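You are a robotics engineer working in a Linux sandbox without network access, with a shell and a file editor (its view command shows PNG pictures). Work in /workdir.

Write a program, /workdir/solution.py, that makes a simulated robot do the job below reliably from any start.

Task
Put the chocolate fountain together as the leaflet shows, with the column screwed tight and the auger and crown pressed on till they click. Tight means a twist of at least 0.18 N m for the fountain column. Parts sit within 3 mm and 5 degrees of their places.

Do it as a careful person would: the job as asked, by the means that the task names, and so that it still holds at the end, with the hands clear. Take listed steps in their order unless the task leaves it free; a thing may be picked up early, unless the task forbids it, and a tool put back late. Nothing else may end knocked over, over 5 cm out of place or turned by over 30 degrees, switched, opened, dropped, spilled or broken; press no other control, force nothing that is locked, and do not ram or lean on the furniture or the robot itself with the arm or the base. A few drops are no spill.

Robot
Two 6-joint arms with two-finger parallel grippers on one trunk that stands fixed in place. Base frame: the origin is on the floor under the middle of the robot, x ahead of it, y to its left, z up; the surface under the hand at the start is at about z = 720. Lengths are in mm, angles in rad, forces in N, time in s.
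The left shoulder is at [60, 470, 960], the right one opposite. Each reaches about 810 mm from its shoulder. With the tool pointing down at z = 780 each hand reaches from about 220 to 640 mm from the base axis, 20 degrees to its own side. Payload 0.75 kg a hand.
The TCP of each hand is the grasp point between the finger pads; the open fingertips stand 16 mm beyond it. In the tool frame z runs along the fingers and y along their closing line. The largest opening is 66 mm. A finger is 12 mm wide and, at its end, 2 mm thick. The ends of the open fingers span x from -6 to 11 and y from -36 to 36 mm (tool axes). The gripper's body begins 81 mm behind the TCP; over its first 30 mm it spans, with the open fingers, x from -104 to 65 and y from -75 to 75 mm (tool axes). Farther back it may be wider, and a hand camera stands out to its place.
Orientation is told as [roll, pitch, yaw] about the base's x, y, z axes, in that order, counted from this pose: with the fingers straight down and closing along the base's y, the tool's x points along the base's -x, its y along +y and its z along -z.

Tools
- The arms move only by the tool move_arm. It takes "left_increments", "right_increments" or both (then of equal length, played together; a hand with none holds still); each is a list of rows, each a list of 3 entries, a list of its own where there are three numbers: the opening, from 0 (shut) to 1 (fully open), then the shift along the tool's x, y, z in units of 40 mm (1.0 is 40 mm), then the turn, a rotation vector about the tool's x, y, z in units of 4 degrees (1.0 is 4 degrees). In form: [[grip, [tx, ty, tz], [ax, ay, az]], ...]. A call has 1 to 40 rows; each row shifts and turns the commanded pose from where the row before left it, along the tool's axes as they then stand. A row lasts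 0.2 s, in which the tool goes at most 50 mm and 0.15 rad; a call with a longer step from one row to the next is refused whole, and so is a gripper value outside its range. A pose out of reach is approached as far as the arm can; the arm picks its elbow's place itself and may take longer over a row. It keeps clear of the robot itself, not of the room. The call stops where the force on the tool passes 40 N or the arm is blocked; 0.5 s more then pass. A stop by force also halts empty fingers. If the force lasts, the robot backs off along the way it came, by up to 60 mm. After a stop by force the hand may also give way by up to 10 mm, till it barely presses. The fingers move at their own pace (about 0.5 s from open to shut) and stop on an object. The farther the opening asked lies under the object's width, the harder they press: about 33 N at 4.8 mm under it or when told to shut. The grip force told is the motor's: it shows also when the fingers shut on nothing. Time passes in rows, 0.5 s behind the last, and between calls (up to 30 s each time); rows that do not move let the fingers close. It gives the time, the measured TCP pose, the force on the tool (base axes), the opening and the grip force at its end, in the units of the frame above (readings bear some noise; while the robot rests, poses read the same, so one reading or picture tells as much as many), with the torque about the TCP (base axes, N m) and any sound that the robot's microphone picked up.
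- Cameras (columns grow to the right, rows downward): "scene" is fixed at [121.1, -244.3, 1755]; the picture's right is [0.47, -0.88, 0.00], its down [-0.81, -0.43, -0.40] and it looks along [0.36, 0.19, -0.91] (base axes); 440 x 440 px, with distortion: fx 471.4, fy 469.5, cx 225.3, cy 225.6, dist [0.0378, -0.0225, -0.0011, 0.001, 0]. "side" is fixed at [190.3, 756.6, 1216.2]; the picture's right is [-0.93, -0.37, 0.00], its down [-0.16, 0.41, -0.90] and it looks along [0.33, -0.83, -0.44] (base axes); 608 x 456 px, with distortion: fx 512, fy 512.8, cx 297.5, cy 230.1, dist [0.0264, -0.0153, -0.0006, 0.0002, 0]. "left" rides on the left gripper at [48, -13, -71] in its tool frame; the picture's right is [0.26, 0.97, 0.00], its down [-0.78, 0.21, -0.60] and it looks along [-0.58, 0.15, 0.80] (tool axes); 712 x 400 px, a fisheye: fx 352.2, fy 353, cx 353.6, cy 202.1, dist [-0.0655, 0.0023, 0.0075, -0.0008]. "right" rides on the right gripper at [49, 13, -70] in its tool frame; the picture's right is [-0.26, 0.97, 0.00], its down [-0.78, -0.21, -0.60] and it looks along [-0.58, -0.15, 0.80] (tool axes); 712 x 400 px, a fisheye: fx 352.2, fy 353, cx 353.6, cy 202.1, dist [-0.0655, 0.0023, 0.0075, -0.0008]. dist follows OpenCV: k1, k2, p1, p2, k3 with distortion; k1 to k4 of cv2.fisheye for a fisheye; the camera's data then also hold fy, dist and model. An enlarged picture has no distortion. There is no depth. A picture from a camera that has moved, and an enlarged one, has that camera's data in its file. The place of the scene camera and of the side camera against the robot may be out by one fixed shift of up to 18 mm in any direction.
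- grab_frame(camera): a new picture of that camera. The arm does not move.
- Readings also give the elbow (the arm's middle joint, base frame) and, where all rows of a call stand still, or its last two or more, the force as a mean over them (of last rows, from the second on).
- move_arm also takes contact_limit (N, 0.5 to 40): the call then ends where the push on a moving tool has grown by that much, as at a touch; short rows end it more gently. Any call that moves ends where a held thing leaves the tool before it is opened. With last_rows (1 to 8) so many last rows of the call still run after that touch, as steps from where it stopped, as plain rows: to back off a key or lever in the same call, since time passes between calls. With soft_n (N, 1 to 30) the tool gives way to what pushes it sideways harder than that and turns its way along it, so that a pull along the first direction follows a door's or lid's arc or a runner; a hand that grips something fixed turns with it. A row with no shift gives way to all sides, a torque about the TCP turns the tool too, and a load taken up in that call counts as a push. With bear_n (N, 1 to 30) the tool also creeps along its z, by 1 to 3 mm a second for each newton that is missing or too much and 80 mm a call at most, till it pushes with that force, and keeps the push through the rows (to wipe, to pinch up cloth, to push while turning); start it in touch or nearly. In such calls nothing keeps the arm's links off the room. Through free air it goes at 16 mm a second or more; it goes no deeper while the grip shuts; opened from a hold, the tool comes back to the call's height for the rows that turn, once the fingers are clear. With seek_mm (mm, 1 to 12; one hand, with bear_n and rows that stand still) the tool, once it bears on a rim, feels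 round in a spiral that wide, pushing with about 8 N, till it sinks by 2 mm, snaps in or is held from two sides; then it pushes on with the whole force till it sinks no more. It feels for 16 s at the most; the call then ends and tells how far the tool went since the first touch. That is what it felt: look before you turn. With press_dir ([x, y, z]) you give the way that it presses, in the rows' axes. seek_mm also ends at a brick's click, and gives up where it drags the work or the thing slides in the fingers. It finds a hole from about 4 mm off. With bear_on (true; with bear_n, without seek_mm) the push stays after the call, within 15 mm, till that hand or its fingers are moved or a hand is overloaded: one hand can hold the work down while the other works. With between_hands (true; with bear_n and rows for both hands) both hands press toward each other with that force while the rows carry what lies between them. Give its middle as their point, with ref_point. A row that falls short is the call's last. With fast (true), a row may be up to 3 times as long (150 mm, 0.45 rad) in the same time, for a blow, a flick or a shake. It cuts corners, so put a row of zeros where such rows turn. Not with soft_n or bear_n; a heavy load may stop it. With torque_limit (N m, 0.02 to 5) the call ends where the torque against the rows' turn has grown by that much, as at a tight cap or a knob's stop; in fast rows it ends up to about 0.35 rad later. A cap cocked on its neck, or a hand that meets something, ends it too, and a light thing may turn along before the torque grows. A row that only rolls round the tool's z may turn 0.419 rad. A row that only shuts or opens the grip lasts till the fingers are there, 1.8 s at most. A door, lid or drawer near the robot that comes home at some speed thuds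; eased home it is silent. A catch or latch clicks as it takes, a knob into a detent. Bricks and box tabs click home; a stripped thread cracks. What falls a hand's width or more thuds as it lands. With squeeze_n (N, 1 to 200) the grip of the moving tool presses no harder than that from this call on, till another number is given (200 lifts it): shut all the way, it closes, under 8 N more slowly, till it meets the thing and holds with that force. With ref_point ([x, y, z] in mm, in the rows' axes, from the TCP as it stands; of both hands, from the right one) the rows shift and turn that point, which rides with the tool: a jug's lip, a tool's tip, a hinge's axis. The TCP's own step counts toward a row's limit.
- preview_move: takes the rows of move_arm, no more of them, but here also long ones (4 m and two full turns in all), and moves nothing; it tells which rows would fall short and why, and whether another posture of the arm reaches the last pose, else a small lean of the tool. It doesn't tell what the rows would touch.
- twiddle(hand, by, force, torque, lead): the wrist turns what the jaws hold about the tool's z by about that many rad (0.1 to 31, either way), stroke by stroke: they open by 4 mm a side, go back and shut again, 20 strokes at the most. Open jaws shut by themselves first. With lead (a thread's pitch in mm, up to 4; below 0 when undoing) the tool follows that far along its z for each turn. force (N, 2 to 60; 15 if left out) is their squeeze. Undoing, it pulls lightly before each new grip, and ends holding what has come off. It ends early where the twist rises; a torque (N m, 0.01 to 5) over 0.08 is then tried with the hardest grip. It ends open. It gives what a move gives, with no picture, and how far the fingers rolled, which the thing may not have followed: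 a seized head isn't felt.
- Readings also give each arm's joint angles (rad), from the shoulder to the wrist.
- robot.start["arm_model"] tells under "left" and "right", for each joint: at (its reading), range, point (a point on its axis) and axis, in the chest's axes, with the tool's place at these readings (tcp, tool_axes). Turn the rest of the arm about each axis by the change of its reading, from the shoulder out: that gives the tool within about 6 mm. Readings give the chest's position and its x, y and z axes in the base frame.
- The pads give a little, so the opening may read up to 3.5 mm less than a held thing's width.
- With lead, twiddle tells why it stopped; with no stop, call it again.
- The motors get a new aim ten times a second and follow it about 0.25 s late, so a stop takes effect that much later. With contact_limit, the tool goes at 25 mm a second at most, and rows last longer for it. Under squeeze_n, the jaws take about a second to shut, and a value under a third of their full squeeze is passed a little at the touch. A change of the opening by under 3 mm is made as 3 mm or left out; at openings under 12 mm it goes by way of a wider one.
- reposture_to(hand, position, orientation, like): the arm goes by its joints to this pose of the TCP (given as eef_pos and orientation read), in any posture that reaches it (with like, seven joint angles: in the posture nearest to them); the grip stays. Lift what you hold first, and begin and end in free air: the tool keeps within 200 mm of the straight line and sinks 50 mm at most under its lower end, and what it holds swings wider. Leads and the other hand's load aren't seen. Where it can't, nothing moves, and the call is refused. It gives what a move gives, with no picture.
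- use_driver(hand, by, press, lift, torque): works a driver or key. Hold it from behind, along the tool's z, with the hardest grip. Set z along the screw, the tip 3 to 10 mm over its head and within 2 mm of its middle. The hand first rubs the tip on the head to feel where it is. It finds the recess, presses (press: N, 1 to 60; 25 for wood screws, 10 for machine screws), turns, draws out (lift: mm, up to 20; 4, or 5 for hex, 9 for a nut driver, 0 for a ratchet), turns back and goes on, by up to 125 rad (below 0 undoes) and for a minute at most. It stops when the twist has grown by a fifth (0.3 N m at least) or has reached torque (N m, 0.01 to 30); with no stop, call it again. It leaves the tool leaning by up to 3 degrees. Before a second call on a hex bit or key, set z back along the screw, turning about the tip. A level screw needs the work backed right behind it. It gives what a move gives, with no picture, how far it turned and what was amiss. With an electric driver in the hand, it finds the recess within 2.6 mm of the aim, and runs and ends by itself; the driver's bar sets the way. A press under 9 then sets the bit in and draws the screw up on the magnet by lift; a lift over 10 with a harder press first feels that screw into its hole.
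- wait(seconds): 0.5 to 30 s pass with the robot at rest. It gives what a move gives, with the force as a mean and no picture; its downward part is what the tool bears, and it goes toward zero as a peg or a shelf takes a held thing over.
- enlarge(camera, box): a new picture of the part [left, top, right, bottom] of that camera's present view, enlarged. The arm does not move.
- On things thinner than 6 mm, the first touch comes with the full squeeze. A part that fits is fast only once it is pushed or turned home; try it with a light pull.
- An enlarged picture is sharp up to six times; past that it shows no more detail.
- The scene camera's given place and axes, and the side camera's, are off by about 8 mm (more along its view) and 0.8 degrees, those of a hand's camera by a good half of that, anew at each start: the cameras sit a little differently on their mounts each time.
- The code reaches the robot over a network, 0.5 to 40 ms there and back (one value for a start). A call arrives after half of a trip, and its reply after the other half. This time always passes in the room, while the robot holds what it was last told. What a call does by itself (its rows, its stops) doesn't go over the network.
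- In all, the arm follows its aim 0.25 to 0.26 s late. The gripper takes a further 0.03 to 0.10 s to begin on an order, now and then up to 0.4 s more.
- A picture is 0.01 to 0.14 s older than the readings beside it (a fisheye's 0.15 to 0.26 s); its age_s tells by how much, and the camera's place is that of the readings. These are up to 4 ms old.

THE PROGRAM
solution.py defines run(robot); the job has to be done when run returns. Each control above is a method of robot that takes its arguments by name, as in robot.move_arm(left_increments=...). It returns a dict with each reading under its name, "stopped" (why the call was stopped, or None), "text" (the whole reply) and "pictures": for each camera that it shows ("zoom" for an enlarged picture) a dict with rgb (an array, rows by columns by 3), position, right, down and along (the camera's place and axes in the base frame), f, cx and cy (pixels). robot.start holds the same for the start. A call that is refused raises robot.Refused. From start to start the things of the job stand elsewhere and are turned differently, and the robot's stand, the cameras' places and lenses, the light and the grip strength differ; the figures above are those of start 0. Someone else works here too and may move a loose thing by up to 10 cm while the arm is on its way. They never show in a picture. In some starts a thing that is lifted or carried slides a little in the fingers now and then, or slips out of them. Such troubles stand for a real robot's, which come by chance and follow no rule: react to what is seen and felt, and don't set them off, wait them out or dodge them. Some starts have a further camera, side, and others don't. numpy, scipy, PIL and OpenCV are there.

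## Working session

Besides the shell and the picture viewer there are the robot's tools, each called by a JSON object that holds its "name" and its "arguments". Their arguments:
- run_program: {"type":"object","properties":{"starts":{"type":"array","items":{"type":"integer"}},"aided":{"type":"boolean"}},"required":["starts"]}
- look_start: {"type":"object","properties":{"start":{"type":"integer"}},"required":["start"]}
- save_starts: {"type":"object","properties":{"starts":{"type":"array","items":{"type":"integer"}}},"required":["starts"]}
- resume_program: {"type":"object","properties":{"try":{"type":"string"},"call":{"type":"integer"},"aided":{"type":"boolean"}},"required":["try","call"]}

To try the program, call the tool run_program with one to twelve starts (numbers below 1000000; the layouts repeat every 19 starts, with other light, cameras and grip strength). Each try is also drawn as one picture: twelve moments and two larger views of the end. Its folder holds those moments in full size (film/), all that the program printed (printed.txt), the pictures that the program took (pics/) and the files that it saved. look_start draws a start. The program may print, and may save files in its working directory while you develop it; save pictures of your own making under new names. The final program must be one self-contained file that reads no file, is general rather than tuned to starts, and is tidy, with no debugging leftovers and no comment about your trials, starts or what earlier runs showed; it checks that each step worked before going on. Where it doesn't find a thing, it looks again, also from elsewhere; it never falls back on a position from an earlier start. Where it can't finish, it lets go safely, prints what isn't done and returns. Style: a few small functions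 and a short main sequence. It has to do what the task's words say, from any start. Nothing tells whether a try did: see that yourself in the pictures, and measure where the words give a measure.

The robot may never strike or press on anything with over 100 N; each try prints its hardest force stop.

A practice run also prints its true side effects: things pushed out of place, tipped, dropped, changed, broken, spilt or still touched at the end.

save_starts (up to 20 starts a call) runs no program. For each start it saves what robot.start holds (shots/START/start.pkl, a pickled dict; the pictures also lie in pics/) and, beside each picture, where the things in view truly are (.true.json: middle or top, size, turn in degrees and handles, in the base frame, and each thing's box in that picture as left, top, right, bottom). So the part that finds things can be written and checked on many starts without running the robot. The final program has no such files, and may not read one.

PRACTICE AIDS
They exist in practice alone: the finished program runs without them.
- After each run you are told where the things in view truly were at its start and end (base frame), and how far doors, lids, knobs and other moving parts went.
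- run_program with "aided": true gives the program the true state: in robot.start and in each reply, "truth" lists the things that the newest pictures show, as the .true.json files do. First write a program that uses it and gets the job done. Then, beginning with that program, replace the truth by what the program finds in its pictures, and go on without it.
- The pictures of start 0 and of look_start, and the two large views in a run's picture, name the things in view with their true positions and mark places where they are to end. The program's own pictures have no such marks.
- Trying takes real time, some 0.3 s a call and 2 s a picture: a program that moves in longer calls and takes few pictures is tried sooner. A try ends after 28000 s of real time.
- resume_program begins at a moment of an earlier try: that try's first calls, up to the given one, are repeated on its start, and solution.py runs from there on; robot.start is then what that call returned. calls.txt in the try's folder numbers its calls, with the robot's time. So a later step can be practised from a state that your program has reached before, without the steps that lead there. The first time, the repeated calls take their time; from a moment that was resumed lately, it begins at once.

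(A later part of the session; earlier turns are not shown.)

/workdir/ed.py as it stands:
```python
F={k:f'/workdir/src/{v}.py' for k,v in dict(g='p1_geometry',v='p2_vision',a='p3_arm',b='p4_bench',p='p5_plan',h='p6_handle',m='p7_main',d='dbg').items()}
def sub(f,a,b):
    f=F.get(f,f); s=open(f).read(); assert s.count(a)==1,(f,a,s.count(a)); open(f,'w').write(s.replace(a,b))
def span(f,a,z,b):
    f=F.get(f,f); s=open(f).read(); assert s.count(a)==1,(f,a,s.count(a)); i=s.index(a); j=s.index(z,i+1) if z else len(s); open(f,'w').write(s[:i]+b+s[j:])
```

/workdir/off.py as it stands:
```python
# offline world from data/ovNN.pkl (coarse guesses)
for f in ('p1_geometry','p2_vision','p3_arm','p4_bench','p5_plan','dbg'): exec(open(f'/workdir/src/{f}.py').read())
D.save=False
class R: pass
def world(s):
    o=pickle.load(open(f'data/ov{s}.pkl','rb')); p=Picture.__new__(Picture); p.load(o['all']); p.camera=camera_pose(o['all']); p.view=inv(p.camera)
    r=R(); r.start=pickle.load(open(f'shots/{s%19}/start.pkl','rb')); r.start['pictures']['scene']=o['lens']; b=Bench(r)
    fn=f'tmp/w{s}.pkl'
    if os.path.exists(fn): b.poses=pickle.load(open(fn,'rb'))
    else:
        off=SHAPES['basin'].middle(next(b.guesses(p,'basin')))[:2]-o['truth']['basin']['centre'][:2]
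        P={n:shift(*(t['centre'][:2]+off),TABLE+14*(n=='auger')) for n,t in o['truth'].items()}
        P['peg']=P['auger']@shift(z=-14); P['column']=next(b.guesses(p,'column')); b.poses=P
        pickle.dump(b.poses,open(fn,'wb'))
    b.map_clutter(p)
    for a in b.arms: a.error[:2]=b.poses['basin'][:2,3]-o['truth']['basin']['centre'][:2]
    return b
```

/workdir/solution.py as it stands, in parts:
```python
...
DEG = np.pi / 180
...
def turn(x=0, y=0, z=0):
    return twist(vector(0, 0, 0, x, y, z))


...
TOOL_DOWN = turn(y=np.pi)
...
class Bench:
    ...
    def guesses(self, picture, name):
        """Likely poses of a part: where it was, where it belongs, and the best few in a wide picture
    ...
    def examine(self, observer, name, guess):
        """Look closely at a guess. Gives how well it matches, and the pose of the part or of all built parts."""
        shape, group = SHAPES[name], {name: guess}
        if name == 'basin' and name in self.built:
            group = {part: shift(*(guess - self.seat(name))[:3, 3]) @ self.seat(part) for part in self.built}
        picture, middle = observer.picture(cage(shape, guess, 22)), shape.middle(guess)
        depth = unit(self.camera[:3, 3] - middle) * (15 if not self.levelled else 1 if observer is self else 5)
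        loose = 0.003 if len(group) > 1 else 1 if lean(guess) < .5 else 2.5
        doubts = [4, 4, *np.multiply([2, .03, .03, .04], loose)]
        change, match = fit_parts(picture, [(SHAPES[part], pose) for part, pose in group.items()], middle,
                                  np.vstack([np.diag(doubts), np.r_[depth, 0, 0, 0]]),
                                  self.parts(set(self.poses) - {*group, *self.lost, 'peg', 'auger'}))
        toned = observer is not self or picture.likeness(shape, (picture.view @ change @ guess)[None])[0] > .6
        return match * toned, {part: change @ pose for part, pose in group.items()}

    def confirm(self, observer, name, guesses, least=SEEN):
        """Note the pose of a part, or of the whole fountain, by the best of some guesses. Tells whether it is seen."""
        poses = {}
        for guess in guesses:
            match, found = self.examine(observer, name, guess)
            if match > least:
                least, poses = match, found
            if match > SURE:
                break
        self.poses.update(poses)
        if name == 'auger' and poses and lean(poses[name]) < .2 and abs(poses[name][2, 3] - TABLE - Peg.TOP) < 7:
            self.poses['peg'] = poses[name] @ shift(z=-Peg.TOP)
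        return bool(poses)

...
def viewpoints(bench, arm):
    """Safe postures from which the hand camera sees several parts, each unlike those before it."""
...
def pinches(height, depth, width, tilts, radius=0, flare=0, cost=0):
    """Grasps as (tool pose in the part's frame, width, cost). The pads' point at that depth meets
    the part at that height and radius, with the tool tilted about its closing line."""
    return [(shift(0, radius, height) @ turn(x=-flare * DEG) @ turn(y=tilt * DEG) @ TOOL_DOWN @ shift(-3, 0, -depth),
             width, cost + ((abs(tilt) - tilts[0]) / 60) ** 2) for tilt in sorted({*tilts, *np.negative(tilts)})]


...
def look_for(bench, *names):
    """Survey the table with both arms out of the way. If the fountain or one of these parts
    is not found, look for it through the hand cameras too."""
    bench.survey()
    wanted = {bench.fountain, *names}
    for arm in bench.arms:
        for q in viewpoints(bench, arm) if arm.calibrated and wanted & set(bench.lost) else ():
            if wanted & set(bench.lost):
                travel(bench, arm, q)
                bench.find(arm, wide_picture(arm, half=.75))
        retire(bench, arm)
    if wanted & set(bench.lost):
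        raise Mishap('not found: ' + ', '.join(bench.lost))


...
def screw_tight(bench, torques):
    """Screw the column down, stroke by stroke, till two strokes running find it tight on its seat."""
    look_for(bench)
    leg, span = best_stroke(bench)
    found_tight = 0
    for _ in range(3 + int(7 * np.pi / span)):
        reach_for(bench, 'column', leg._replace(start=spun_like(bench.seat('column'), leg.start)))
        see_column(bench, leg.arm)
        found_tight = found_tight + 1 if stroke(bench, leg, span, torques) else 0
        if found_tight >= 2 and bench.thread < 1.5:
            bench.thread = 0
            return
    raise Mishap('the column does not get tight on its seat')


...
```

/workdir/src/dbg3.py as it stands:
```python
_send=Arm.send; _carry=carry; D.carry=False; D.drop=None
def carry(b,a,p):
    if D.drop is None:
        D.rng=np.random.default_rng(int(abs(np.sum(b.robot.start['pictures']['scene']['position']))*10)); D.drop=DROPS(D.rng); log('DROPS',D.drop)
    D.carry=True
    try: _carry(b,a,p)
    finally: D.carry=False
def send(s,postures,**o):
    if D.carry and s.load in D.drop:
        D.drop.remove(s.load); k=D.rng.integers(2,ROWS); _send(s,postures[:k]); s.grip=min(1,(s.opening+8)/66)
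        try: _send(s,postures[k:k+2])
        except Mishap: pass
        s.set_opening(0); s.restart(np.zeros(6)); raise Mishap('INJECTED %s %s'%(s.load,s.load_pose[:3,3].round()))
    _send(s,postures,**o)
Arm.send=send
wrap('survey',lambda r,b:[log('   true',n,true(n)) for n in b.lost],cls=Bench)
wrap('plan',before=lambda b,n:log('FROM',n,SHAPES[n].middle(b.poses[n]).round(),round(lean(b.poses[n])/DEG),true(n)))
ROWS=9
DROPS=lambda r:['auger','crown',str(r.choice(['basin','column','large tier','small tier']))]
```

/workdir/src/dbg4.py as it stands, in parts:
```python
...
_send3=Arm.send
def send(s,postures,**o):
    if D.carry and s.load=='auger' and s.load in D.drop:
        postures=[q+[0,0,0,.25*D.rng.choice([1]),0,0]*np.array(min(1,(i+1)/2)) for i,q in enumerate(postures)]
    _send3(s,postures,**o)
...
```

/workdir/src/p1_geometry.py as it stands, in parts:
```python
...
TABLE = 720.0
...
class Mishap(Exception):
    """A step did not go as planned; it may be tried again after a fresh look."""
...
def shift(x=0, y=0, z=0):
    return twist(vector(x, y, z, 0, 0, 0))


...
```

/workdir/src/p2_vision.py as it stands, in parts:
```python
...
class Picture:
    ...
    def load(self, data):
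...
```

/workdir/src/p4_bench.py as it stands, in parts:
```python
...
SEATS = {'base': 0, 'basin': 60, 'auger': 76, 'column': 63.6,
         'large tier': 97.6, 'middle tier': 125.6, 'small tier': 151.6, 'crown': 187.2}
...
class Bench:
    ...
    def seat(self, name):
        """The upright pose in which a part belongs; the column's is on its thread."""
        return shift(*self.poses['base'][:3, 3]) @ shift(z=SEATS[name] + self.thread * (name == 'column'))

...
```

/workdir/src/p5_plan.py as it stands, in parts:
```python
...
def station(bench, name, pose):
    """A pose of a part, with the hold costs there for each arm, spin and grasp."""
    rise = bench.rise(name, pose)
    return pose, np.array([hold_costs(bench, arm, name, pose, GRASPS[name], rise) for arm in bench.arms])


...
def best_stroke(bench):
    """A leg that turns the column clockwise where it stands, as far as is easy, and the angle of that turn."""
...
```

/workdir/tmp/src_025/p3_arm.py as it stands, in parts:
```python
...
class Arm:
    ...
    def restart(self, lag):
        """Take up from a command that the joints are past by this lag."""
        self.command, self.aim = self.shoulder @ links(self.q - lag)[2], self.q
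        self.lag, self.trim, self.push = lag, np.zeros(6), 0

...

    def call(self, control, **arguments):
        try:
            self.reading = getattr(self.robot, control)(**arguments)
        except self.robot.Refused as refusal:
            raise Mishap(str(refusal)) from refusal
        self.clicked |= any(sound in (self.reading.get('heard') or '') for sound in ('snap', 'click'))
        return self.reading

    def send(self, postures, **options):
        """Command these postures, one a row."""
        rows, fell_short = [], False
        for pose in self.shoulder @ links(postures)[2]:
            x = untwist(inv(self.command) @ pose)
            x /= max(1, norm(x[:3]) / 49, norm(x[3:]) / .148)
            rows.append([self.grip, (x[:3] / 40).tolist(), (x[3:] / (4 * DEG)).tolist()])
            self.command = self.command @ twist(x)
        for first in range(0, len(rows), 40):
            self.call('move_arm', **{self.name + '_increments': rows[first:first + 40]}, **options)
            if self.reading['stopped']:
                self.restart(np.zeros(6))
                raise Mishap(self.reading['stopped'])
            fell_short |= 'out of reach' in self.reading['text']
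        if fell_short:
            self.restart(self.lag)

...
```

{"name": "run_program", "arguments": {"starts": [57,72,74,75,77,78,79,84], "aided": true}}

```text
start 57: the program ran to its end; ended at 477 s after 345 calls; force stops 0; side effects: none; picture: runs/027_start57/film.png
truly, at the start (base frame, mm): fountain base middle [584.0, -121.0, 765.0], turned -145.0 degrees; fountain basin middle [406.0, -358.0, 738.0], turned -167.0 degrees; large fountain tier middle [365.0, -18.0, 735.0], turned 71.0 degrees; middle fountain tier middle [527.0, 70.0, 735.0], turned 89.0 degrees; small fountain tier middle [547.0, 238.0, 735.0], turned -99.0 degrees; fountain auger middle [569.0, -385.0, 790.0], turned 109.0 degrees; fountain column middle [381.0, -203.0, 742.0], turned -178.0 degrees; fountain crown middle [388.0, 295.0, 732.0], turned -71.0 degrees; drying peg middle [569.0, -385.0, 733.0], turned 109.0 degrees
truly, at the end (base frame, mm): fountain base middle [584.0, -121.0, 765.0], turned -145.0 degrees; fountain basin middle [584.0, -120.0, 798.0], turned 169.0 degrees; large fountain tier middle [365.0, -18.0, 735.0], turned 71.0 degrees; middle fountain tier middle [527.0, 70.0, 735.0], turned 89.0 degrees; small fountain tier middle [547.0, 238.0, 735.0], turned -99.0 degrees; fountain auger middle [584.0, -121.0, 852.0], turned 17.0 degrees; fountain column middle [381.0, -206.0, 742.0], turned -131.0 degrees; fountain crown middle [369.0, 131.0, 732.0], turned 97.0 degrees; tub lid middle [410.0, 726.0, 774.0], turned 124.0 degrees; food tub middle [410.0, 726.0, 746.0], turned 124.0 degrees
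upright: INJECTED crown [382. 147. 756.]
put_on: INJECTED auger [ 591. -226.  884.]

start 72: the program ran to its end; ended at 505 s after 364 calls; force stops 0; side effects: none; picture: runs/027_start72/film.png
truly, at the start (base frame, mm): fountain base middle [548.0, 33.0, 765.0], turned 128.0 degrees; fountain basin middle [353.0, -174.0, 738.0], turned 77.0 degrees; large fountain tier middle [308.0, 52.0, 735.0], turned -19.0 degrees; middle fountain tier middle [374.0, 216.0, 735.0], turned 34.0 degrees; small fountain tier middle [604.0, 198.0, 735.0], turned -26.0 degrees; fountain auger middle [471.0, -274.0, 790.0], turned 88.0 degrees; fountain column middle [586.0, -241.0, 742.0], turned -104.0 degrees; fountain crown middle [513.0, 453.0, 732.0], turned -75.0 degrees; drying peg middle [471.0, -274.0, 733.0], turned 88.0 degrees
truly, at the end (base frame, mm): fountain base middle [548.0, 33.0, 765.0], turned 128.0 degrees; fountain basin middle [548.0, 34.0, 798.0], turned -23.0 degrees; large fountain tier middle [308.0, 52.0, 735.0], turned -19.0 degrees; middle fountain tier middle [374.0, 216.0, 735.0], turned 34.0 degrees; small fountain tier middle [604.0, 198.0, 735.0], turned -26.0 degrees; fountain auger middle [548.0, 33.0, 852.0], turned 90.0 degrees; fountain column middle [584.0, -241.0, 742.0], turned -150.0 degrees; fountain crown middle [424.0, -40.0, 732.0], turned -80.0 degrees
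upright: INJECTED crown [443. 379. 749.]
put_on: INJECTED auger [ 499. -159.  872.]
put_on: no grasp suits the auger

start 74: the program ran to its end; ended at 371 s after 269 calls; force stops 0; side effects: none; picture: runs/027_start74/film.png
truly, at the start (base frame, mm): fountain base middle [544.0, -47.0, 765.0], turned 175.0 degrees; fountain basin middle [369.0, -359.0, 738.0], turned 15.0 degrees; large fountain tier middle [363.0, 42.0, 735.0], turned 103.0 degrees; middle fountain tier middle [619.0, 116.0, 735.0], turned -13.0 degrees; small fountain tier middle [463.0, 237.0, 735.0], turned -157.0 degrees; fountain auger middle [690.0, -315.0, 790.0], turned 95.0 degrees; fountain column middle [587.0, -208.0, 742.0], turned -24.0 degrees; fountain crown middle [364.0, 237.0, 732.0], turned 179.0 degrees; wide stock bag middle [385.0, 501.0, 760.0], turned 88.0 degrees
truly, at the end (base frame, mm): fountain base middle [545.0, -48.0, 765.0], turned 174.0 degrees; fountain basin middle [545.0, -47.0, 798.0], turned -11.0 degrees; large fountain tier middle [363.0, 42.0, 735.0], turned 103.0 degrees; middle fountain tier middle [619.0, 116.0, 735.0], turned -13.0 degrees; small fountain tier middle [463.0, 237.0, 735.0], turned -157.0 degrees; fountain auger middle [545.0, -48.0, 852.0], turned 98.0 degrees; fountain column middle [587.0, -208.0, 742.0], turned -24.0 degrees; fountain crown middle [390.0, 158.0, 732.0], turned -170.0 degrees; tub lid middle [326.0, 743.0, 774.0], turned 130.0 degrees; food tub middle [326.0, 743.0, 746.0], turned 130.0 degrees
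upright: INJECTED crown [405. 117. 783.]
put_on: INJECTED auger [ 691. -254.  874.]

start 75: the program crashed; ended at 136 s after 70 calls; force stops 0; side effects: fountain crown is still touched; picture: runs/027_start75/film.png
truly, at the start (base frame, mm): fountain base middle [533.0, -233.0, 765.0], turned -87.0 degrees; fountain basin middle [457.0, -507.0, 738.0], turned 31.0 degrees; large fountain tier middle [380.0, -53.0, 735.0], turned -28.0 degrees; middle fountain tier middle [567.0, -25.0, 735.0], turned 28.0 degrees; small fountain tier middle [512.0, 129.0, 735.0], turned 144.0 degrees; fountain auger middle [662.0, -496.0, 790.0], turned 102.0 degrees; fountain column middle [661.0, -263.0, 742.0], turned -103.0 degrees; fountain crown middle [347.0, 126.0, 732.0], turned 46.0 degrees; wide stock bag middle [404.0, 340.0, 760.0], turned 89.0 degrees; drying peg middle [662.0, -496.0, 733.0], turned 102.0 degrees
truly, at the end (base frame, mm): fountain base middle [533.0, -233.0, 765.0], turned -87.0 degrees; fountain basin middle [457.0, -507.0, 738.0], turned 31.0 degrees; large fountain tier middle [380.0, -53.0, 735.0], turned -28.0 degrees; middle fountain tier middle [567.0, -25.0, 735.0], turned 28.0 degrees; small fountain tier middle [512.0, 129.0, 735.0], turned 144.0 degrees; fountain auger middle [662.0, -496.0, 790.0], turned 102.0 degrees; fountain column middle [661.0, -263.0, 742.0], turned -103.0 degrees; fountain crown middle [360.0, 84.0, 766.0], turned 46.0 degrees; wide stock bag middle [404.0, 340.0, 760.0], turned 89.0 degrees; green tea sachet middle [380.0, 498.0, 723.0], turned 115.0 degrees
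Traceback (most recent call last):
  File "solution.py", line 1652, in run
    b=Bench(Spy(robot)); attempt(b,prepare); attempt(b,upright); attempt(b,put_on,'basin'); attempt(b,put_on,'auger'); log('END',b.built,rel('auger'))
                                             ~~~~~~~^^^^^^^^^^^
  File "solution.py", line 1653, in attempt
    def attempt(b,step,*a): return D.t<900 and _att(b,step,*a)
                                               ~~~~^^^^^^^^^^^
  File "solution.py", line 1486, in attempt
    step(bench, *arguments)
    ~~~~^^^^^^^^^^^^^^^^^^^
  File "solution.py", line 1650, in upright
    take(b,'crown',leg); set_down(b,leg.arm,leg.end); retire(b,leg.arm)
                         ~~~~~~~~^^^^^^^^^^^^^^^^^^^
  File "solution.py", line 1568, in g
    try: r=f(*a,**k)
           ~^^^^^^^^
  File "solution.py", line 1293, in set_down
    carry(bench, arm, pose)
    ~~~~~^^^^^^^^^^^^^^^^^^
  File "solution.py", line 1620, in carry
    try: _carry(b,a,p)
         ~~~~~~^^^^^^^
  File "solution.py", line 1568, in g
    try: r=f(*a,**k)
           ~^^^^^^^^
  File "solution.py", line 1264, in carry
    travel(bench, arm, arm.solve(shift(z=bench.rise(arm.load, pose)) @ pose @ inv(arm.held)))
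    ~~~~~~^^^^^^^^^^^^^^^^^^^^^^^^^^^^^^^^^^^^^^^^^^^^^^^^^^^^^^^^^^^^^^^^^^^^^^^^^^^^^^^^^^^
  File "solution.py", line 986, in travel
    arm.follow(route(bench, arm, goal), 25 if arm.load else 38)
    ~~~~~~~~~~^^^^^^^^^^^^^^^^^^^^^^^^^^^^^^^^^^^^^^^^^^^^^^^^^
  File "solution.py", line 631, in follow
    self.send(commands + commands[-1:], **options)
    ~~~~~~~~~^^^^^^^^^^^^^^^^^^^^^^^^^^^^^^^^^^^^^
  File "solution.py", line 1641, in send
    _send3(s,postures,**o)
    ~~~~~~^^^^^^^^^^^^^^^^
  File "solution.py", line 1625, in send
    try: _send(s,postures[k:k+2])
         ~~~~~^^^^^^^^^^^^^^^^^^^
  File "solution.py", line 609, in send
    for pose in self.shoulder @ links(postures)[2]:
                                ~~~~~^^^^^^^^^^
  File "solution.py", line 473, in links
    waist, shoulder, elbow, roll, bend, spin = np.moveaxis(np.asarray(q, float), -1, 0)
    ^^^^^^^^^^^^^^^^^^^^^^^^^^^^^^^^^^^^^^^^
ValueError: not enough values to unpack (expected 6, got 0)

start 77: the program crashed; ended at 140 s after 72 calls; force stops 0; side effects: fountain crown is still touched; picture: runs/027_start77/film.png
truly, at the start (base frame, mm): fountain base middle [301.0, -310.0, 765.0], turned -104.0 degrees; fountain basin middle [321.0, -519.0, 738.0], turned -176.0 degrees; large fountain tier middle [447.0, -18.0, 735.0], turned 76.0 degrees; middle fountain tier middle [493.0, -223.0, 735.0], turned -102.0 degrees; small fountain tier middle [571.0, 109.0, 735.0], turned -119.0 degrees; fountain auger middle [574.0, -553.0, 790.0], turned 96.0 degrees; fountain column middle [498.0, -376.0, 742.0], turned 15.0 degrees; fountain crown middle [328.0, -129.0, 732.0], turned -45.0 degrees; drying peg middle [574.0, -553.0, 733.0], turned 96.0 degrees
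truly, at the end (base frame, mm): fountain base middle [301.0, -310.0, 765.0], turned -104.0 degrees; fountain basin middle [321.0, -519.0, 738.0], turned -176.0 degrees; large fountain tier middle [447.0, -18.0, 735.0], turned 76.0 degrees; middle fountain tier middle [493.0, -223.0, 735.0], turned -102.0 degrees; small fountain tier middle [571.0, 109.0, 735.0], turned -119.0 degrees; fountain auger middle [574.0, -553.0, 790.0], turned 96.0 degrees; fountain column middle [498.0, -376.0, 742.0], turned 15.0 degrees; fountain crown middle [321.0, -154.0, 762.0], turned -45.0 degrees
Traceback (most recent call last):
  File "solution.py", line 1652, in run
    b=Bench(Spy(robot)); attempt(b,prepare); attempt(b,upright); attempt(b,put_on,'basin'); attempt(b,put_on,'auger'); log('END',b.built,rel('auger'))
                                             ~~~~~~~^^^^^^^^^^^
  File "solution.py", line 1653, in attempt
    def attempt(b,step,*a): return D.t<900 and _att(b,step,*a)
                                               ~~~~^^^^^^^^^^^
  File "solution.py", line 1486, in attempt
    step(bench, *arguments)
    ~~~~^^^^^^^^^^^^^^^^^^^
  File "solution.py", line 1650, in upright
    take(b,'crown',leg); set_down(b,leg.arm,leg.end); retire(b,leg.arm)
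                         ~~~~~~~~^^^^^^^^^^^^^^^^^^^
  File "solution.py", line 1568, in g
    try: r=f(*a,**k)
           ~^^^^^^^^
  File "solution.py", line 1293, in set_down
    carry(bench, arm, pose)
    ~~~~~^^^^^^^^^^^^^^^^^^
  File "solution.py", line 1620, in carry
    try: _carry(b,a,p)
         ~~~~~~^^^^^^^
  File "solution.py", line 1568, in g
    try: r=f(*a,**k)
           ~^^^^^^^^
  File "solution.py", line 1264, in carry
    travel(bench, arm, arm.solve(shift(z=bench.rise(arm.load, pose)) @ pose @ inv(arm.held)))
    ~~~~~~^^^^^^^^^^^^^^^^^^^^^^^^^^^^^^^^^^^^^^^^^^^^^^^^^^^^^^^^^^^^^^^^^^^^^^^^^^^^^^^^^^^
  File "solution.py", line 986, in travel
    arm.follow(route(bench, arm, goal), 25 if arm.load else 38)
    ~~~~~~~~~~^^^^^^^^^^^^^^^^^^^^^^^^^^^^^^^^^^^^^^^^^^^^^^^^^
  File "solution.py", line 631, in follow
    self.send(commands + commands[-1:], **options)
    ~~~~~~~~~^^^^^^^^^^^^^^^^^^^^^^^^^^^^^^^^^^^^^
  File "solution.py", line 1641, in send
    _send3(s,postures,**o)
    ~~~~~~^^^^^^^^^^^^^^^^
  File "solution.py", line 1625, in send
    try: _send(s,postures[k:k+2])
         ~~~~~^^^^^^^^^^^^^^^^^^^
  File "solution.py", line 609, in send
    for pose in self.shoulder @ links(postures)[2]:
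                                ~~~~~^^^^^^^^^^
  File "solution.py", line 473, in links
    waist, shoulder, elbow, roll, bend, spin = np.moveaxis(np.asarray(q, float), -1, 0)
    ^^^^^^^^^^^^^^^^^^^^^^^^^^^^^^^^^^^^^^^^
ValueError: not enough values to unpack (expected 6, got 0)

start 78: the program crashed; ended at 136 s after 72 calls; force stops 0; side effects: fountain crown is still touched; picture: runs/027_start78/film.png
truly, at the start (base frame, mm): fountain base middle [368.0, 52.0, 765.0], turned 1.0 degrees; fountain basin middle [454.0, -361.0, 738.0], turned 96.0 degrees; large fountain tier middle [391.0, -176.0, 735.0], turned 124.0 degrees; middle fountain tier middle [584.0, 5.0, 735.0], turned 45.0 degrees; small fountain tier middle [585.0, 144.0, 735.0], turned 129.0 degrees; fountain auger middle [658.0, -440.0, 790.0], turned 97.0 degrees; fountain column middle [566.0, -197.0, 742.0], turned -149.0 degrees; fountain crown middle [389.0, 231.0, 732.0], turned 142.0 degrees
truly, at the end (base frame, mm): fountain base middle [368.0, 52.0, 765.0], turned 1.0 degrees; fountain basin middle [454.0, -361.0, 738.0], turned 96.0 degrees; large fountain tier middle [391.0, -176.0, 735.0], turned 124.0 degrees; middle fountain tier middle [584.0, 5.0, 735.0], turned 45.0 degrees; small fountain tier middle [585.0, 144.0, 735.0], turned 129.0 degrees; fountain auger middle [658.0, -440.0, 790.0], turned 97.0 degrees; fountain column middle [566.0, -197.0, 742.0], turned -149.0 degrees; fountain crown middle [352.0, 206.0, 762.0], turned 135.0 degrees; wide stock bag middle [396.0, 456.0, 760.0], turned 90.0 degrees; green tea sachet middle [371.0, 613.0, 723.0], turned 115.0 degrees
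Traceback (most recent call last):
  File "solution.py", line 1652, in run
    b=Bench(Spy(robot)); attempt(b,prepare); attempt(b,upright); attempt(b,put_on,'basin'); attempt(b,put_on,'auger'); log('END',b.built,rel('auger'))
                                             ~~~~~~~^^^^^^^^^^^
  File "solution.py", line 1653, in attempt
    def attempt(b,step,*a): return D.t<900 and _att(b,step,*a)
                                               ~~~~^^^^^^^^^^^
  File "solution.py", line 1486, in attempt
    step(bench, *arguments)
    ~~~~^^^^^^^^^^^^^^^^^^^
  File "solution.py", line 1650, in upright
    take(b,'crown',leg); set_down(b,leg.arm,leg.end); retire(b,leg.arm)
                         ~~~~~~~~^^^^^^^^^^^^^^^^^^^
  File "solution.py", line 1568, in g
    try: r=f(*a,**k)
           ~^^^^^^^^
  File "solution.py", line 1293, in set_down
    carry(bench, arm, pose)
    ~~~~~^^^^^^^^^^^^^^^^^^
  File "solution.py", line 1620, in carry
    try: _carry(b,a,p)
         ~~~~~~^^^^^^^
  File "solution.py", line 1568, in g
    try: r=f(*a,**k)
           ~^^^^^^^^
  File "solution.py", line 1264, in carry
    travel(bench, arm, arm.solve(shift(z=bench.rise(arm.load, pose)) @ pose @ inv(arm.held)))
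    ~~~~~~^^^^^^^^^^^^^^^^^^^^^^^^^^^^^^^^^^^^^^^^^^^^^^^^^^^^^^^^^^^^^^^^^^^^^^^^^^^^^^^^^^^
  File "solution.py", line 986, in travel
    arm.follow(route(bench, arm, goal), 25 if arm.load else 38)
    ~~~~~~~~~~^^^^^^^^^^^^^^^^^^^^^^^^^^^^^^^^^^^^^^^^^^^^^^^^^
  File "solution.py", line 631, in follow
    self.send(commands + commands[-1:], **options)
    ~~~~~~~~~^^^^^^^^^^^^^^^^^^^^^^^^^^^^^^^^^^^^^
  File "solution.py", line 1641, in send
    _send3(s,postures,**o)
    ~~~~~~^^^^^^^^^^^^^^^^
  File "solution.py", line 1625, in send
    try: _send(s,postures[k:k+2])
         ~~~~~^^^^^^^^^^^^^^^^^^^
  File "solution.py", line 609, in send
    for pose in self.shoulder @ links(postures)[2]:
                                ~~~~~^^^^^^^^^^
  File "solution.py", line 473, in links
    waist, shoulder, elbow, roll, bend, spin = np.moveaxis(np.asarray(q, float), -1, 0)
    ^^^^^^^^^^^^^^^^^^^^^^^^^^^^^^^^^^^^^^^^
ValueError: not enough values to unpack (expected 6, got 0)

start 79: the program ran to its end; ended at 400 s after 310 calls; force stops 0; side effects: none; picture: runs/027_start79/film.png
truly, at the start (base frame, mm): fountain base middle [507.0, 192.0, 765.0], turned -103.0 degrees; fountain basin middle [368.0, 3.0, 738.0], turned -125.0 degrees; large fountain tier middle [359.0, 280.0, 735.0], turned 172.0 degrees; middle fountain tier middle [580.0, 399.0, 735.0], turned -33.0 degrees; small fountain tier middle [640.0, 166.0, 735.0], turned 75.0 degrees; fountain auger middle [571.0, -144.0, 790.0], turned 96.0 degrees; fountain column middle [421.0, -176.0, 742.0], turned -110.0 degrees; fountain crown middle [463.0, 515.0, 732.0], turned 93.0 degrees; drying peg middle [571.0, -144.0, 733.0], turned 96.0 degrees
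truly, at the end (base frame, mm): fountain base middle [507.0, 192.0, 765.0], turned -103.0 degrees; fountain basin middle [506.0, 193.0, 798.0], turned -146.0 degrees; large fountain tier middle [359.0, 280.0, 735.0], turned 172.0 degrees; middle fountain tier middle [580.0, 399.0, 735.0], turned -33.0 degrees; small fountain tier middle [640.0, 166.0, 735.0], turned 75.0 degrees; fountain auger middle [507.0, 192.0, 852.0], turned 57.0 degrees; fountain column middle [421.0, -176.0, 742.0], turned -110.0 degrees; fountain crown middle [446.0, 499.0, 732.0], turned 44.0 degrees
upright: INJECTED crown [411. 550. 750.]
put_on: INJECTED auger [421. -30. 770.]
put_on: stopped in row 7 (left hand): the held thing left the tool; the commanded pose is now the measured one

start 84: the program ran to its end; ended at 436 s after 314 calls; force stops 0; side effects: none; picture: runs/027_start84/film.png
truly, at the start (base frame, mm): fountain base middle [384.0, -165.0, 765.0], turned 0.0 degrees; fountain basin middle [373.0, -386.0, 738.0], turned 145.0 degrees; large fountain tier middle [456.0, 58.0, 735.0], turned -180.0 degrees; middle fountain tier middle [585.0, -47.0, 735.0], turned -15.0 degrees; small fountain tier middle [638.0, 123.0, 735.0], turned -53.0 degrees; fountain auger middle [616.0, -440.0, 790.0], turned 91.0 degrees; fountain column middle [619.0, -197.0, 742.0], turned -168.0 degrees; fountain crown middle [450.0, 190.0, 732.0], turned 40.0 degrees; drying peg middle [616.0, -440.0, 733.0], turned 91.0 degrees
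truly, at the end (base frame, mm): fountain base middle [384.0, -165.0, 765.0], turned 0.0 degrees; fountain basin middle [385.0, -164.0, 798.0], turned 155.0 degrees; large fountain tier middle [457.0, 58.0, 735.0], turned -180.0 degrees; middle fountain tier middle [585.0, -47.0, 735.0], turned -15.0 degrees; small fountain tier middle [638.0, 123.0, 735.0], turned -53.0 degrees; fountain auger middle [384.0, -165.0, 852.0], turned -15.0 degrees; fountain column middle [619.0, -197.0, 742.0], turned -168.0 degrees; fountain crown middle [433.0, 231.0, 732.0], turned -31.0 degrees; tub lid middle [451.0, 723.0, 774.0], turned 122.0 degrees
upright: INJECTED crown [425.  41. 784.]
put_on: the basin is not where it was
put_on: INJECTED auger [ 609. -335.  839.]
```

```bash
cd /workdir && sed -i 's/k=D.rng.integers(2,ROWS);/k=min(D.rng.integers(2,ROWS),len(postures)-1);/' src/dbg3.py; for s in 57 72 74 79 84; do echo == $s; ./lg 027_start$s INJECTED 3000 | grep -E "FROM (auger|crown)|PLAN auger|held auger|MISHAP|UPRIGHT|FITTED auger|SLID auger|bear .*True" | cut -c1-110 | head -16; done
```

```text
== 57
[84 150s] MISHAP carry INJECTED crown [382. 147. 756.]
[106 162s] FROM crown 67 ([368,110,742],67,7)
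[152 237s] UPRIGHT ([369,131,732],0,97)
[217 299s] FROM auger [582. -365. 789.] 0 ([569,-385,790],0,109)
[217 299s] PLAN auger right 0.34 True tilt 30 w 21
[228 319s] held auger [0.4 0.7 0.4 0.4 -0. 0.2] 19.2 27.3
[231 324s] MISHAP carry INJECTED auger [591. -226. 884.]
[254 337s] FROM auger [489. -237. 731.] 90 ([475,-258,731],90,73)
[254 337s] PLAN auger right 6.04 False tilt 90 w 21
[265 376s] held auger [0.9 -0. -0.1 -0.7 -0.7 0.2] 19.6 27.4
[292 407s] FROM auger [394. -371. 731.] 90 ([381,-393,731],90,-180)
[292 407s] PLAN auger right 1.82 True tilt 45 w 21
[303 425s] held auger [1.8 1.7 3.9 1.1 -0.1 0.3] 19.2 26.8
[340 462s] bear 12 [0.8,1.6,16] 795.9 True
[341 464s] bear 0 [5.9,3.4,4.3] 795.9 True
[344 471s] FITTED auger True [0. 0. 0.] 0.0 [0. 0. 0.] 0
== 72
[73 144s] MISHAP carry INJECTED crown [443. 379. 749.]
[95 154s] FROM crown 68 ([481,368,741],68,-128)
[141 228s] UPRIGHT ([424,-40,732],0,-80)
[224 313s] FROM auger [474. -258. 788.] 0 ([471,-274,790],0,88)
[224 313s] PLAN auger right 0.78 True tilt 45 w 21
[235 334s] held auger [-0.3 -1. 0.6 -0.7 -0. 0.1] 18.9 33.1
[238 340s] MISHAP carry INJECTED auger [499. -159. 872.]
[261 352s] FROM auger [474. -97. 728.] 90 ([472,-114,731],90,8)
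[261 352s] PLAN auger right inf True tilt 45 w 21
[261 352s] MISHAP reach_for no grasp suits the auger
[270 369s] FROM auger [473. -97. 729.] 90 ([472,-114,731],90,8)
[270 369s] PLAN auger right 4.85 False tilt 90 w 21
[281 398s] held auger [-5.1 -3.2 2.6 -2. -0. -0.6] 19.2 33.1
[310 432s] FROM auger [313. -68. 778.] 0 ([312,-85,776],0,90)
[310 432s] PLAN auger left 0.28 True tilt 30 w 21
[322 456s] held auger [-0.1 0.4 0.3 0.2 0.4 0.3] 19.2 33.3
== 74
[79 159s] MISHAP carry INJECTED crown [405. 117. 783.]
[101 171s] UPRIGHT ([390,158,732],0,-170)
[176 247s] FROM auger [705. -314. 789.] 0 ([690,-315,790],0,95)
[176 247s] PLAN auger right 0.25 True tilt 30 w 21
[187 275s] held auger [0.6 -1.1 0.7 -0.8 -0.3 -0.2] 19.2 28.2
[190 279s] MISHAP carry INJECTED auger [691. -254. 874.]
[216 292s] FROM auger [691. -266. 789.] 0 ([683,-270,776],0,80)
[216 292s] PLAN auger right 0.25 True tilt 30 w 21
[227 324s] SLID auger [0.2 0.1 -4.7 0.4 1. 0.]
[227 324s] held auger [1.4 1. -2.9 0.8 0.9 0.3] 19.6 27.5
[264 357s] bear 12 [10.1,8.6,14.9] 796.0 True
[265 359s] bear 0 [0.3,0.5,0.2] 796.1 True
[268 364s] FITTED auger True [0. 0. 0.] 0.0 [0. 0. 0.] 0
== 79
[85 144s] MISHAP carry INJECTED crown [411. 550. 750.]
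[107 153s] UPRIGHT ([446,499,732],0,44)
[184 226s] FROM auger [561. -144. 789.] 0 ([571,-144,790],0,96)
[184 226s] PLAN auger right 1.29 False tilt 15 w 21
[195 253s] held auger [-1.4 -0. -1. -0. -0.7 0.1] 19.3 33.3
[198 258s] MISHAP carry INJECTED auger [421. -30. 770.]
[228 271s] FROM auger [433. 10. 732.] 89 ([441,8,731],90,29)
[228 271s] PLAN auger left 1.6 True tilt 75 w 21
[237 308s] MISHAP take stopped in row 7 (left hand): the held thing left the tool; the commanded pose is now t
[257 321s] FROM auger [431. 16. 732.] 90 ([438,14,731],90,-151)
[257 321s] PLAN auger left 1.67 True tilt 90 w 21
[268 348s] held auger [-2.4 -0.2 1.7 -0.1 -0.3 0.4] 19.1 33.0
[272 359s] SLID auger [-4. -0.1 0. -0. 2.7 -0.]
[305 386s] bear 12 [-4.4,4.6,19.3] 795.1 True
[306 387s] bear 0 [0.4,-3.2,5.9] 795.2 True
[309 392s] FITTED auger True [0. 0. 0.] 0.0 [0. 0. 0.] 0
== 84
[75 146s] MISHAP carry INJECTED crown [425. 41. 784.]
[93 158s] FROM crown 180 ([378,156,732],180,58)
[136 225s] UPRIGHT ([433,231,732],0,-31)
[149 237s] MISHAP reach_for the basin is not where it was
[221 305s] FROM auger [632. -455. 788.] 0 ([616,-440,790],0,91)
[221 305s] PLAN auger right 0.0 True tilt 0 w 21
[232 325s] held auger [-0.8 1. -0.3 0.8 0.6 -0.3] 19.4 28.6
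[235 329s] MISHAP carry INJECTED auger [609. -335. 839.]
[260 340s] FROM auger [701. -405. 734.] 89 ([690,-396,731],89,-144)
[260 340s] PLAN auger right 3.63 True tilt 90 w 21
[271 384s] held auger [-1.4 1.1 0. 0.8 0.4 -0.2] 19.0 28.7
[309 424s] bear 12 [0.9,-1.1,16.5] 787.2 True
[310 426s] bear 0 [2,-1.8,5.5] 787.2 True
[313 431s] FITTED auger True [0. 0. 0.] 0.0 [0. 0. 0.] 0
```

```bash
cd /workdir && python3 - <<'E'
from ed import *
span('a','    def call(self','    def send','''    def call(self, control, **arguments):
        """Use a control of the robot, and listen for a click. A stop or a refusal is a mishap."""
        try:
            self.reading = getattr(self.robot, control)(**arguments)
            self.clicked |= any(sound in (self.reading.get('heard') or '') for sound in ('snap', 'click'))
            trouble = self.reading['stopped']
        except self.robot.Refused as refusal:
            trouble = f'refused: {refusal}'
        if trouble:
            self.restart(np.zeros(6))
            raise Mishap(trouble)

''')
sub('a','''            if self.reading['stopped']:
                self.restart(np.zeros(6))
                raise Mishap(self.reading['stopped'])
''','')
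E
cat runs/02[24567]_*/printed.txt | grep -v INJ | grep -E "not where|missed" | sort | uniq -c
cat > t6.py <<'E'
exec(open('off.py').read())
b=world(19); b.clutter=cKDTree([[0,0,0]])
for a in b.arms: a.error[:]=0
print('    ',*['%4d'%y for y in range(0,500,50)])
for x in range(200,850,50):
    row=[]
    for y in range(0,500,50):
        b.poses={'base':shift(x,-y,TABLE)}; b.built=['base']; worst=(0,'')
        for n in list(SEATS)[1:]:
            worst=max(worst,(station(b,n,b.seat(n))[1].min(),n[:2])); b.poses[n]=b.seat(n)
            if n=='column': worst=max(worst,(best_stroke(b)[0].cost-.4,'tw'))
        row.append('%s%2s'%(worst[1],'XX' if np.isinf(worst[0]) else int(worst[0]*10)))
    print('%4d'%x,*row,flush=True)
print([tuple(int(v) for v in pickle.load(open(f'data/ov{s}.pkl','rb'))['truth']['base']['centre'][:2]) for s in range(19,38)])
E
python3 t6.py
```

```text
     18 put_on: the auger is not where it was
      1 put_on: the basin is not where it was
      2 put_on: the column is not where it was
      7 put_on: the crown is not where it was
      7 put_on: the fingers missed their hold
      1 put_on: the large tier is not where it was
      6 put_on: the small tier is not where it was
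      2 screw_tight: the column is not where it was
      2 screw_tight: the fingers missed their hold
        0   50  100  150  200  250  300  350  400  450
 200 tw10 tw 9 tw 9 tw 9 tw 9 tw 9 tw 9 tw10 tw11 tw11
 250 sm 7 sm 7 sm 7 sm 7 sm 7 sm 7 sm 7 la 7 la 8 la 9
 300 sm 7 sm 7 sm 7 sm 7 sm 7 sm 7 sm 7 sm 7 la 7 la 7
 350 mi 8 sm 7 sm 7 sm 7 sm 7 sm 7 sm 7 sm 7 la 7 la 7
 400 mi 8 mi 8 sm 7 sm 7 sm 7 sm 7 sm 7 sm 7 la 7 la 7
 450 mi 8 mi 8 mi 7 sm 7 sm 7 sm 7 sm 7 sm 7 sm 7 sm 7
 500 tw10 mi 8 mi 8 mi 8 sm 7 sm 7 sm 7 sm 7 sm 7 sm 7
 550 tw14 tw10 mi 8 mi 8 mi 8 mi 7 sm 7 sm 7 sm 7 sm 7
 600 tw18 tw14 tw11 mi 8 mi 8 mi 8 mi 8 mi 8 mi 8 mi 8
 650 twXX tw23 tw18 tw12 tw10 tw 9 sm 8 sm 8 mi 8 mi 8
 700 twXX twXX tw35 tw18 tw17 tw14 tw11 tw11 tw 9 tw 9
 750 twXX twXX twXX twXX tw34 tw22 tw19 tw20 tw16 tw15
 800 twXX twXX twXX twXX twXX twXX twXX twXX tw37 tw36
[(584, -121), (301, -310), (368, 52), (507, 192), (677, -141), (558, -98), (587, -95), (552, -23), (384, -165), (611, 51), (480, -189), (444, -68), (530, -178), (490, -107), (476, 88), (548, 33), (526, -154), (544, -47), (533, -233)]
```

```bash
cd /workdir && python3 - <<'E'
from ed import *
import re
s=open(F['a']).read().replace(', **options','');open(F['a'],'w').write(s)
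sub('m',"for q in viewpoints(bench, arm) if arm.calibrated","for q in viewpoints(bench, arm)[:7] if arm.calibrated")
sub('m',"            bench.thread = 0\n","            bench.thread = 0\n            print(f'The column is tight, at {torques[-1] - np.median(torques):.2f} N m.')\n")
sub('b',"        loose = 0.003 if","        loose = .003 if")
E
./mkd; awk 'length>116{print FILENAME": "FNR": "length}' src/p[1-7]*.py; python3 -m pyflakes solution.py 2>&1 | head -3; python3 - <<'E'
import ast,re
s=open('/workdir/solution.py').read(); t=ast.parse(s)
names=set()
for n in ast.walk(t):
    if isinstance(n,(ast.FunctionDef,ast.ClassDef)): names.add(n.name)
    if isinstance(n,ast.Name) and isinstance(n.ctx,ast.Store) and n.id.isupper(): names.add(n.id)
    if isinstance(n,ast.Attribute) and isinstance(n.ctx,ast.Store): names.add(n.attr)
    if isinstance(n,ast.alias): names.add(n.asname or n.name)
print([n for n in names if len(re.findall(r'\b'+n+r'\b',s))<2])
print(len(s.split('\n')),sorted([(n.end_lineno-n.lineno+1,n.name) for n in ast.walk(t) if isinstance(n,ast.FunctionDef)])[-8:])
for f in ast.walk(t):
    if isinstance(f,ast.FunctionDef):
        st={n.id for n in ast.walk(f) if isinstance(n,ast.Name) and isinstance(n.ctx,ast.Store)}|{a.arg for a in f.args.args}; ld={n.id for n in ast.walk(f) if isinstance(n,ast.Name) and isinstance(n.ctx,ast.Load)}
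        if st-ld-{'_','self'}: print(f.name,st-ld-{'_','self'})
E
tail -c 200 solution.py | cat -A | tail -4
```

```text
src/p4_bench.py: 117: 119
src/p5_plan.py: 14: 117
python3.13: No module named pyflakes
[]
1510 [(19, 'hold_costs'), (19, 'map_clutter'), (20, 'viewpoints'), (21, 'sink'), (22, 'refine'), (23, 'guesses'), (23, 'stroke'), (24, 'route')]
spun {'angle'}
outline {'eye'}
outline {'eye'}
        undone.append('the last look at the fountain')$
    print('Not done: ' + ', '.join(undone) if undone else 'The fountain is assembled.')$
$
$
```

```bash
cd /workdir && python3 - <<'E'
from ed import *
sub('b','"""Note the pose of a part, or of the whole fountain, by the best of some guesses. Tells whether it is seen."""','"""Note the pose of a part, or of the fountain, by the best of some guesses. Tells whether it is seen."""')
sub('p','''    return [(shift(0, radius, height) @ turn(x=-flare * DEG) @ turn(y=tilt * DEG) @ TOOL_DOWN @ shift(-3, 0, -depth),
             width, cost + ((abs(tilt) - tilts[0]) / 60) ** 2) for tilt in sorted({*tilts, *np.negative(tilts)})]''',
'''    contact, pads = shift(0, radius, height) @ turn(x=-flare * DEG), TOOL_DOWN @ shift(-3, 0, -depth)
    return [(contact @ turn(y=tilt * DEG) @ pads, width, cost + ((abs(tilt) - tilts[0]) / 60) ** 2)
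            for tilt in sorted({*tilts, *np.negative(tilts)})]''')
E
cat > mkf <<'E'
#!/bin/bash
cd /workdir; ./mkd; python3 -c "s=open('solution.py').read().rstrip()+'\n'; open('solution.py','w').write(s)"; python3 -m py_compile solution.py; wc -l solution.py; md5sum solution.py
E
chmod +x mkf; ./mkf; rm -rf tmp/src_028; cp -r src tmp/src_028
```

```text
1508 solution.py
95a4c28b9c5094dda9502742619bfe98  solution.py
```

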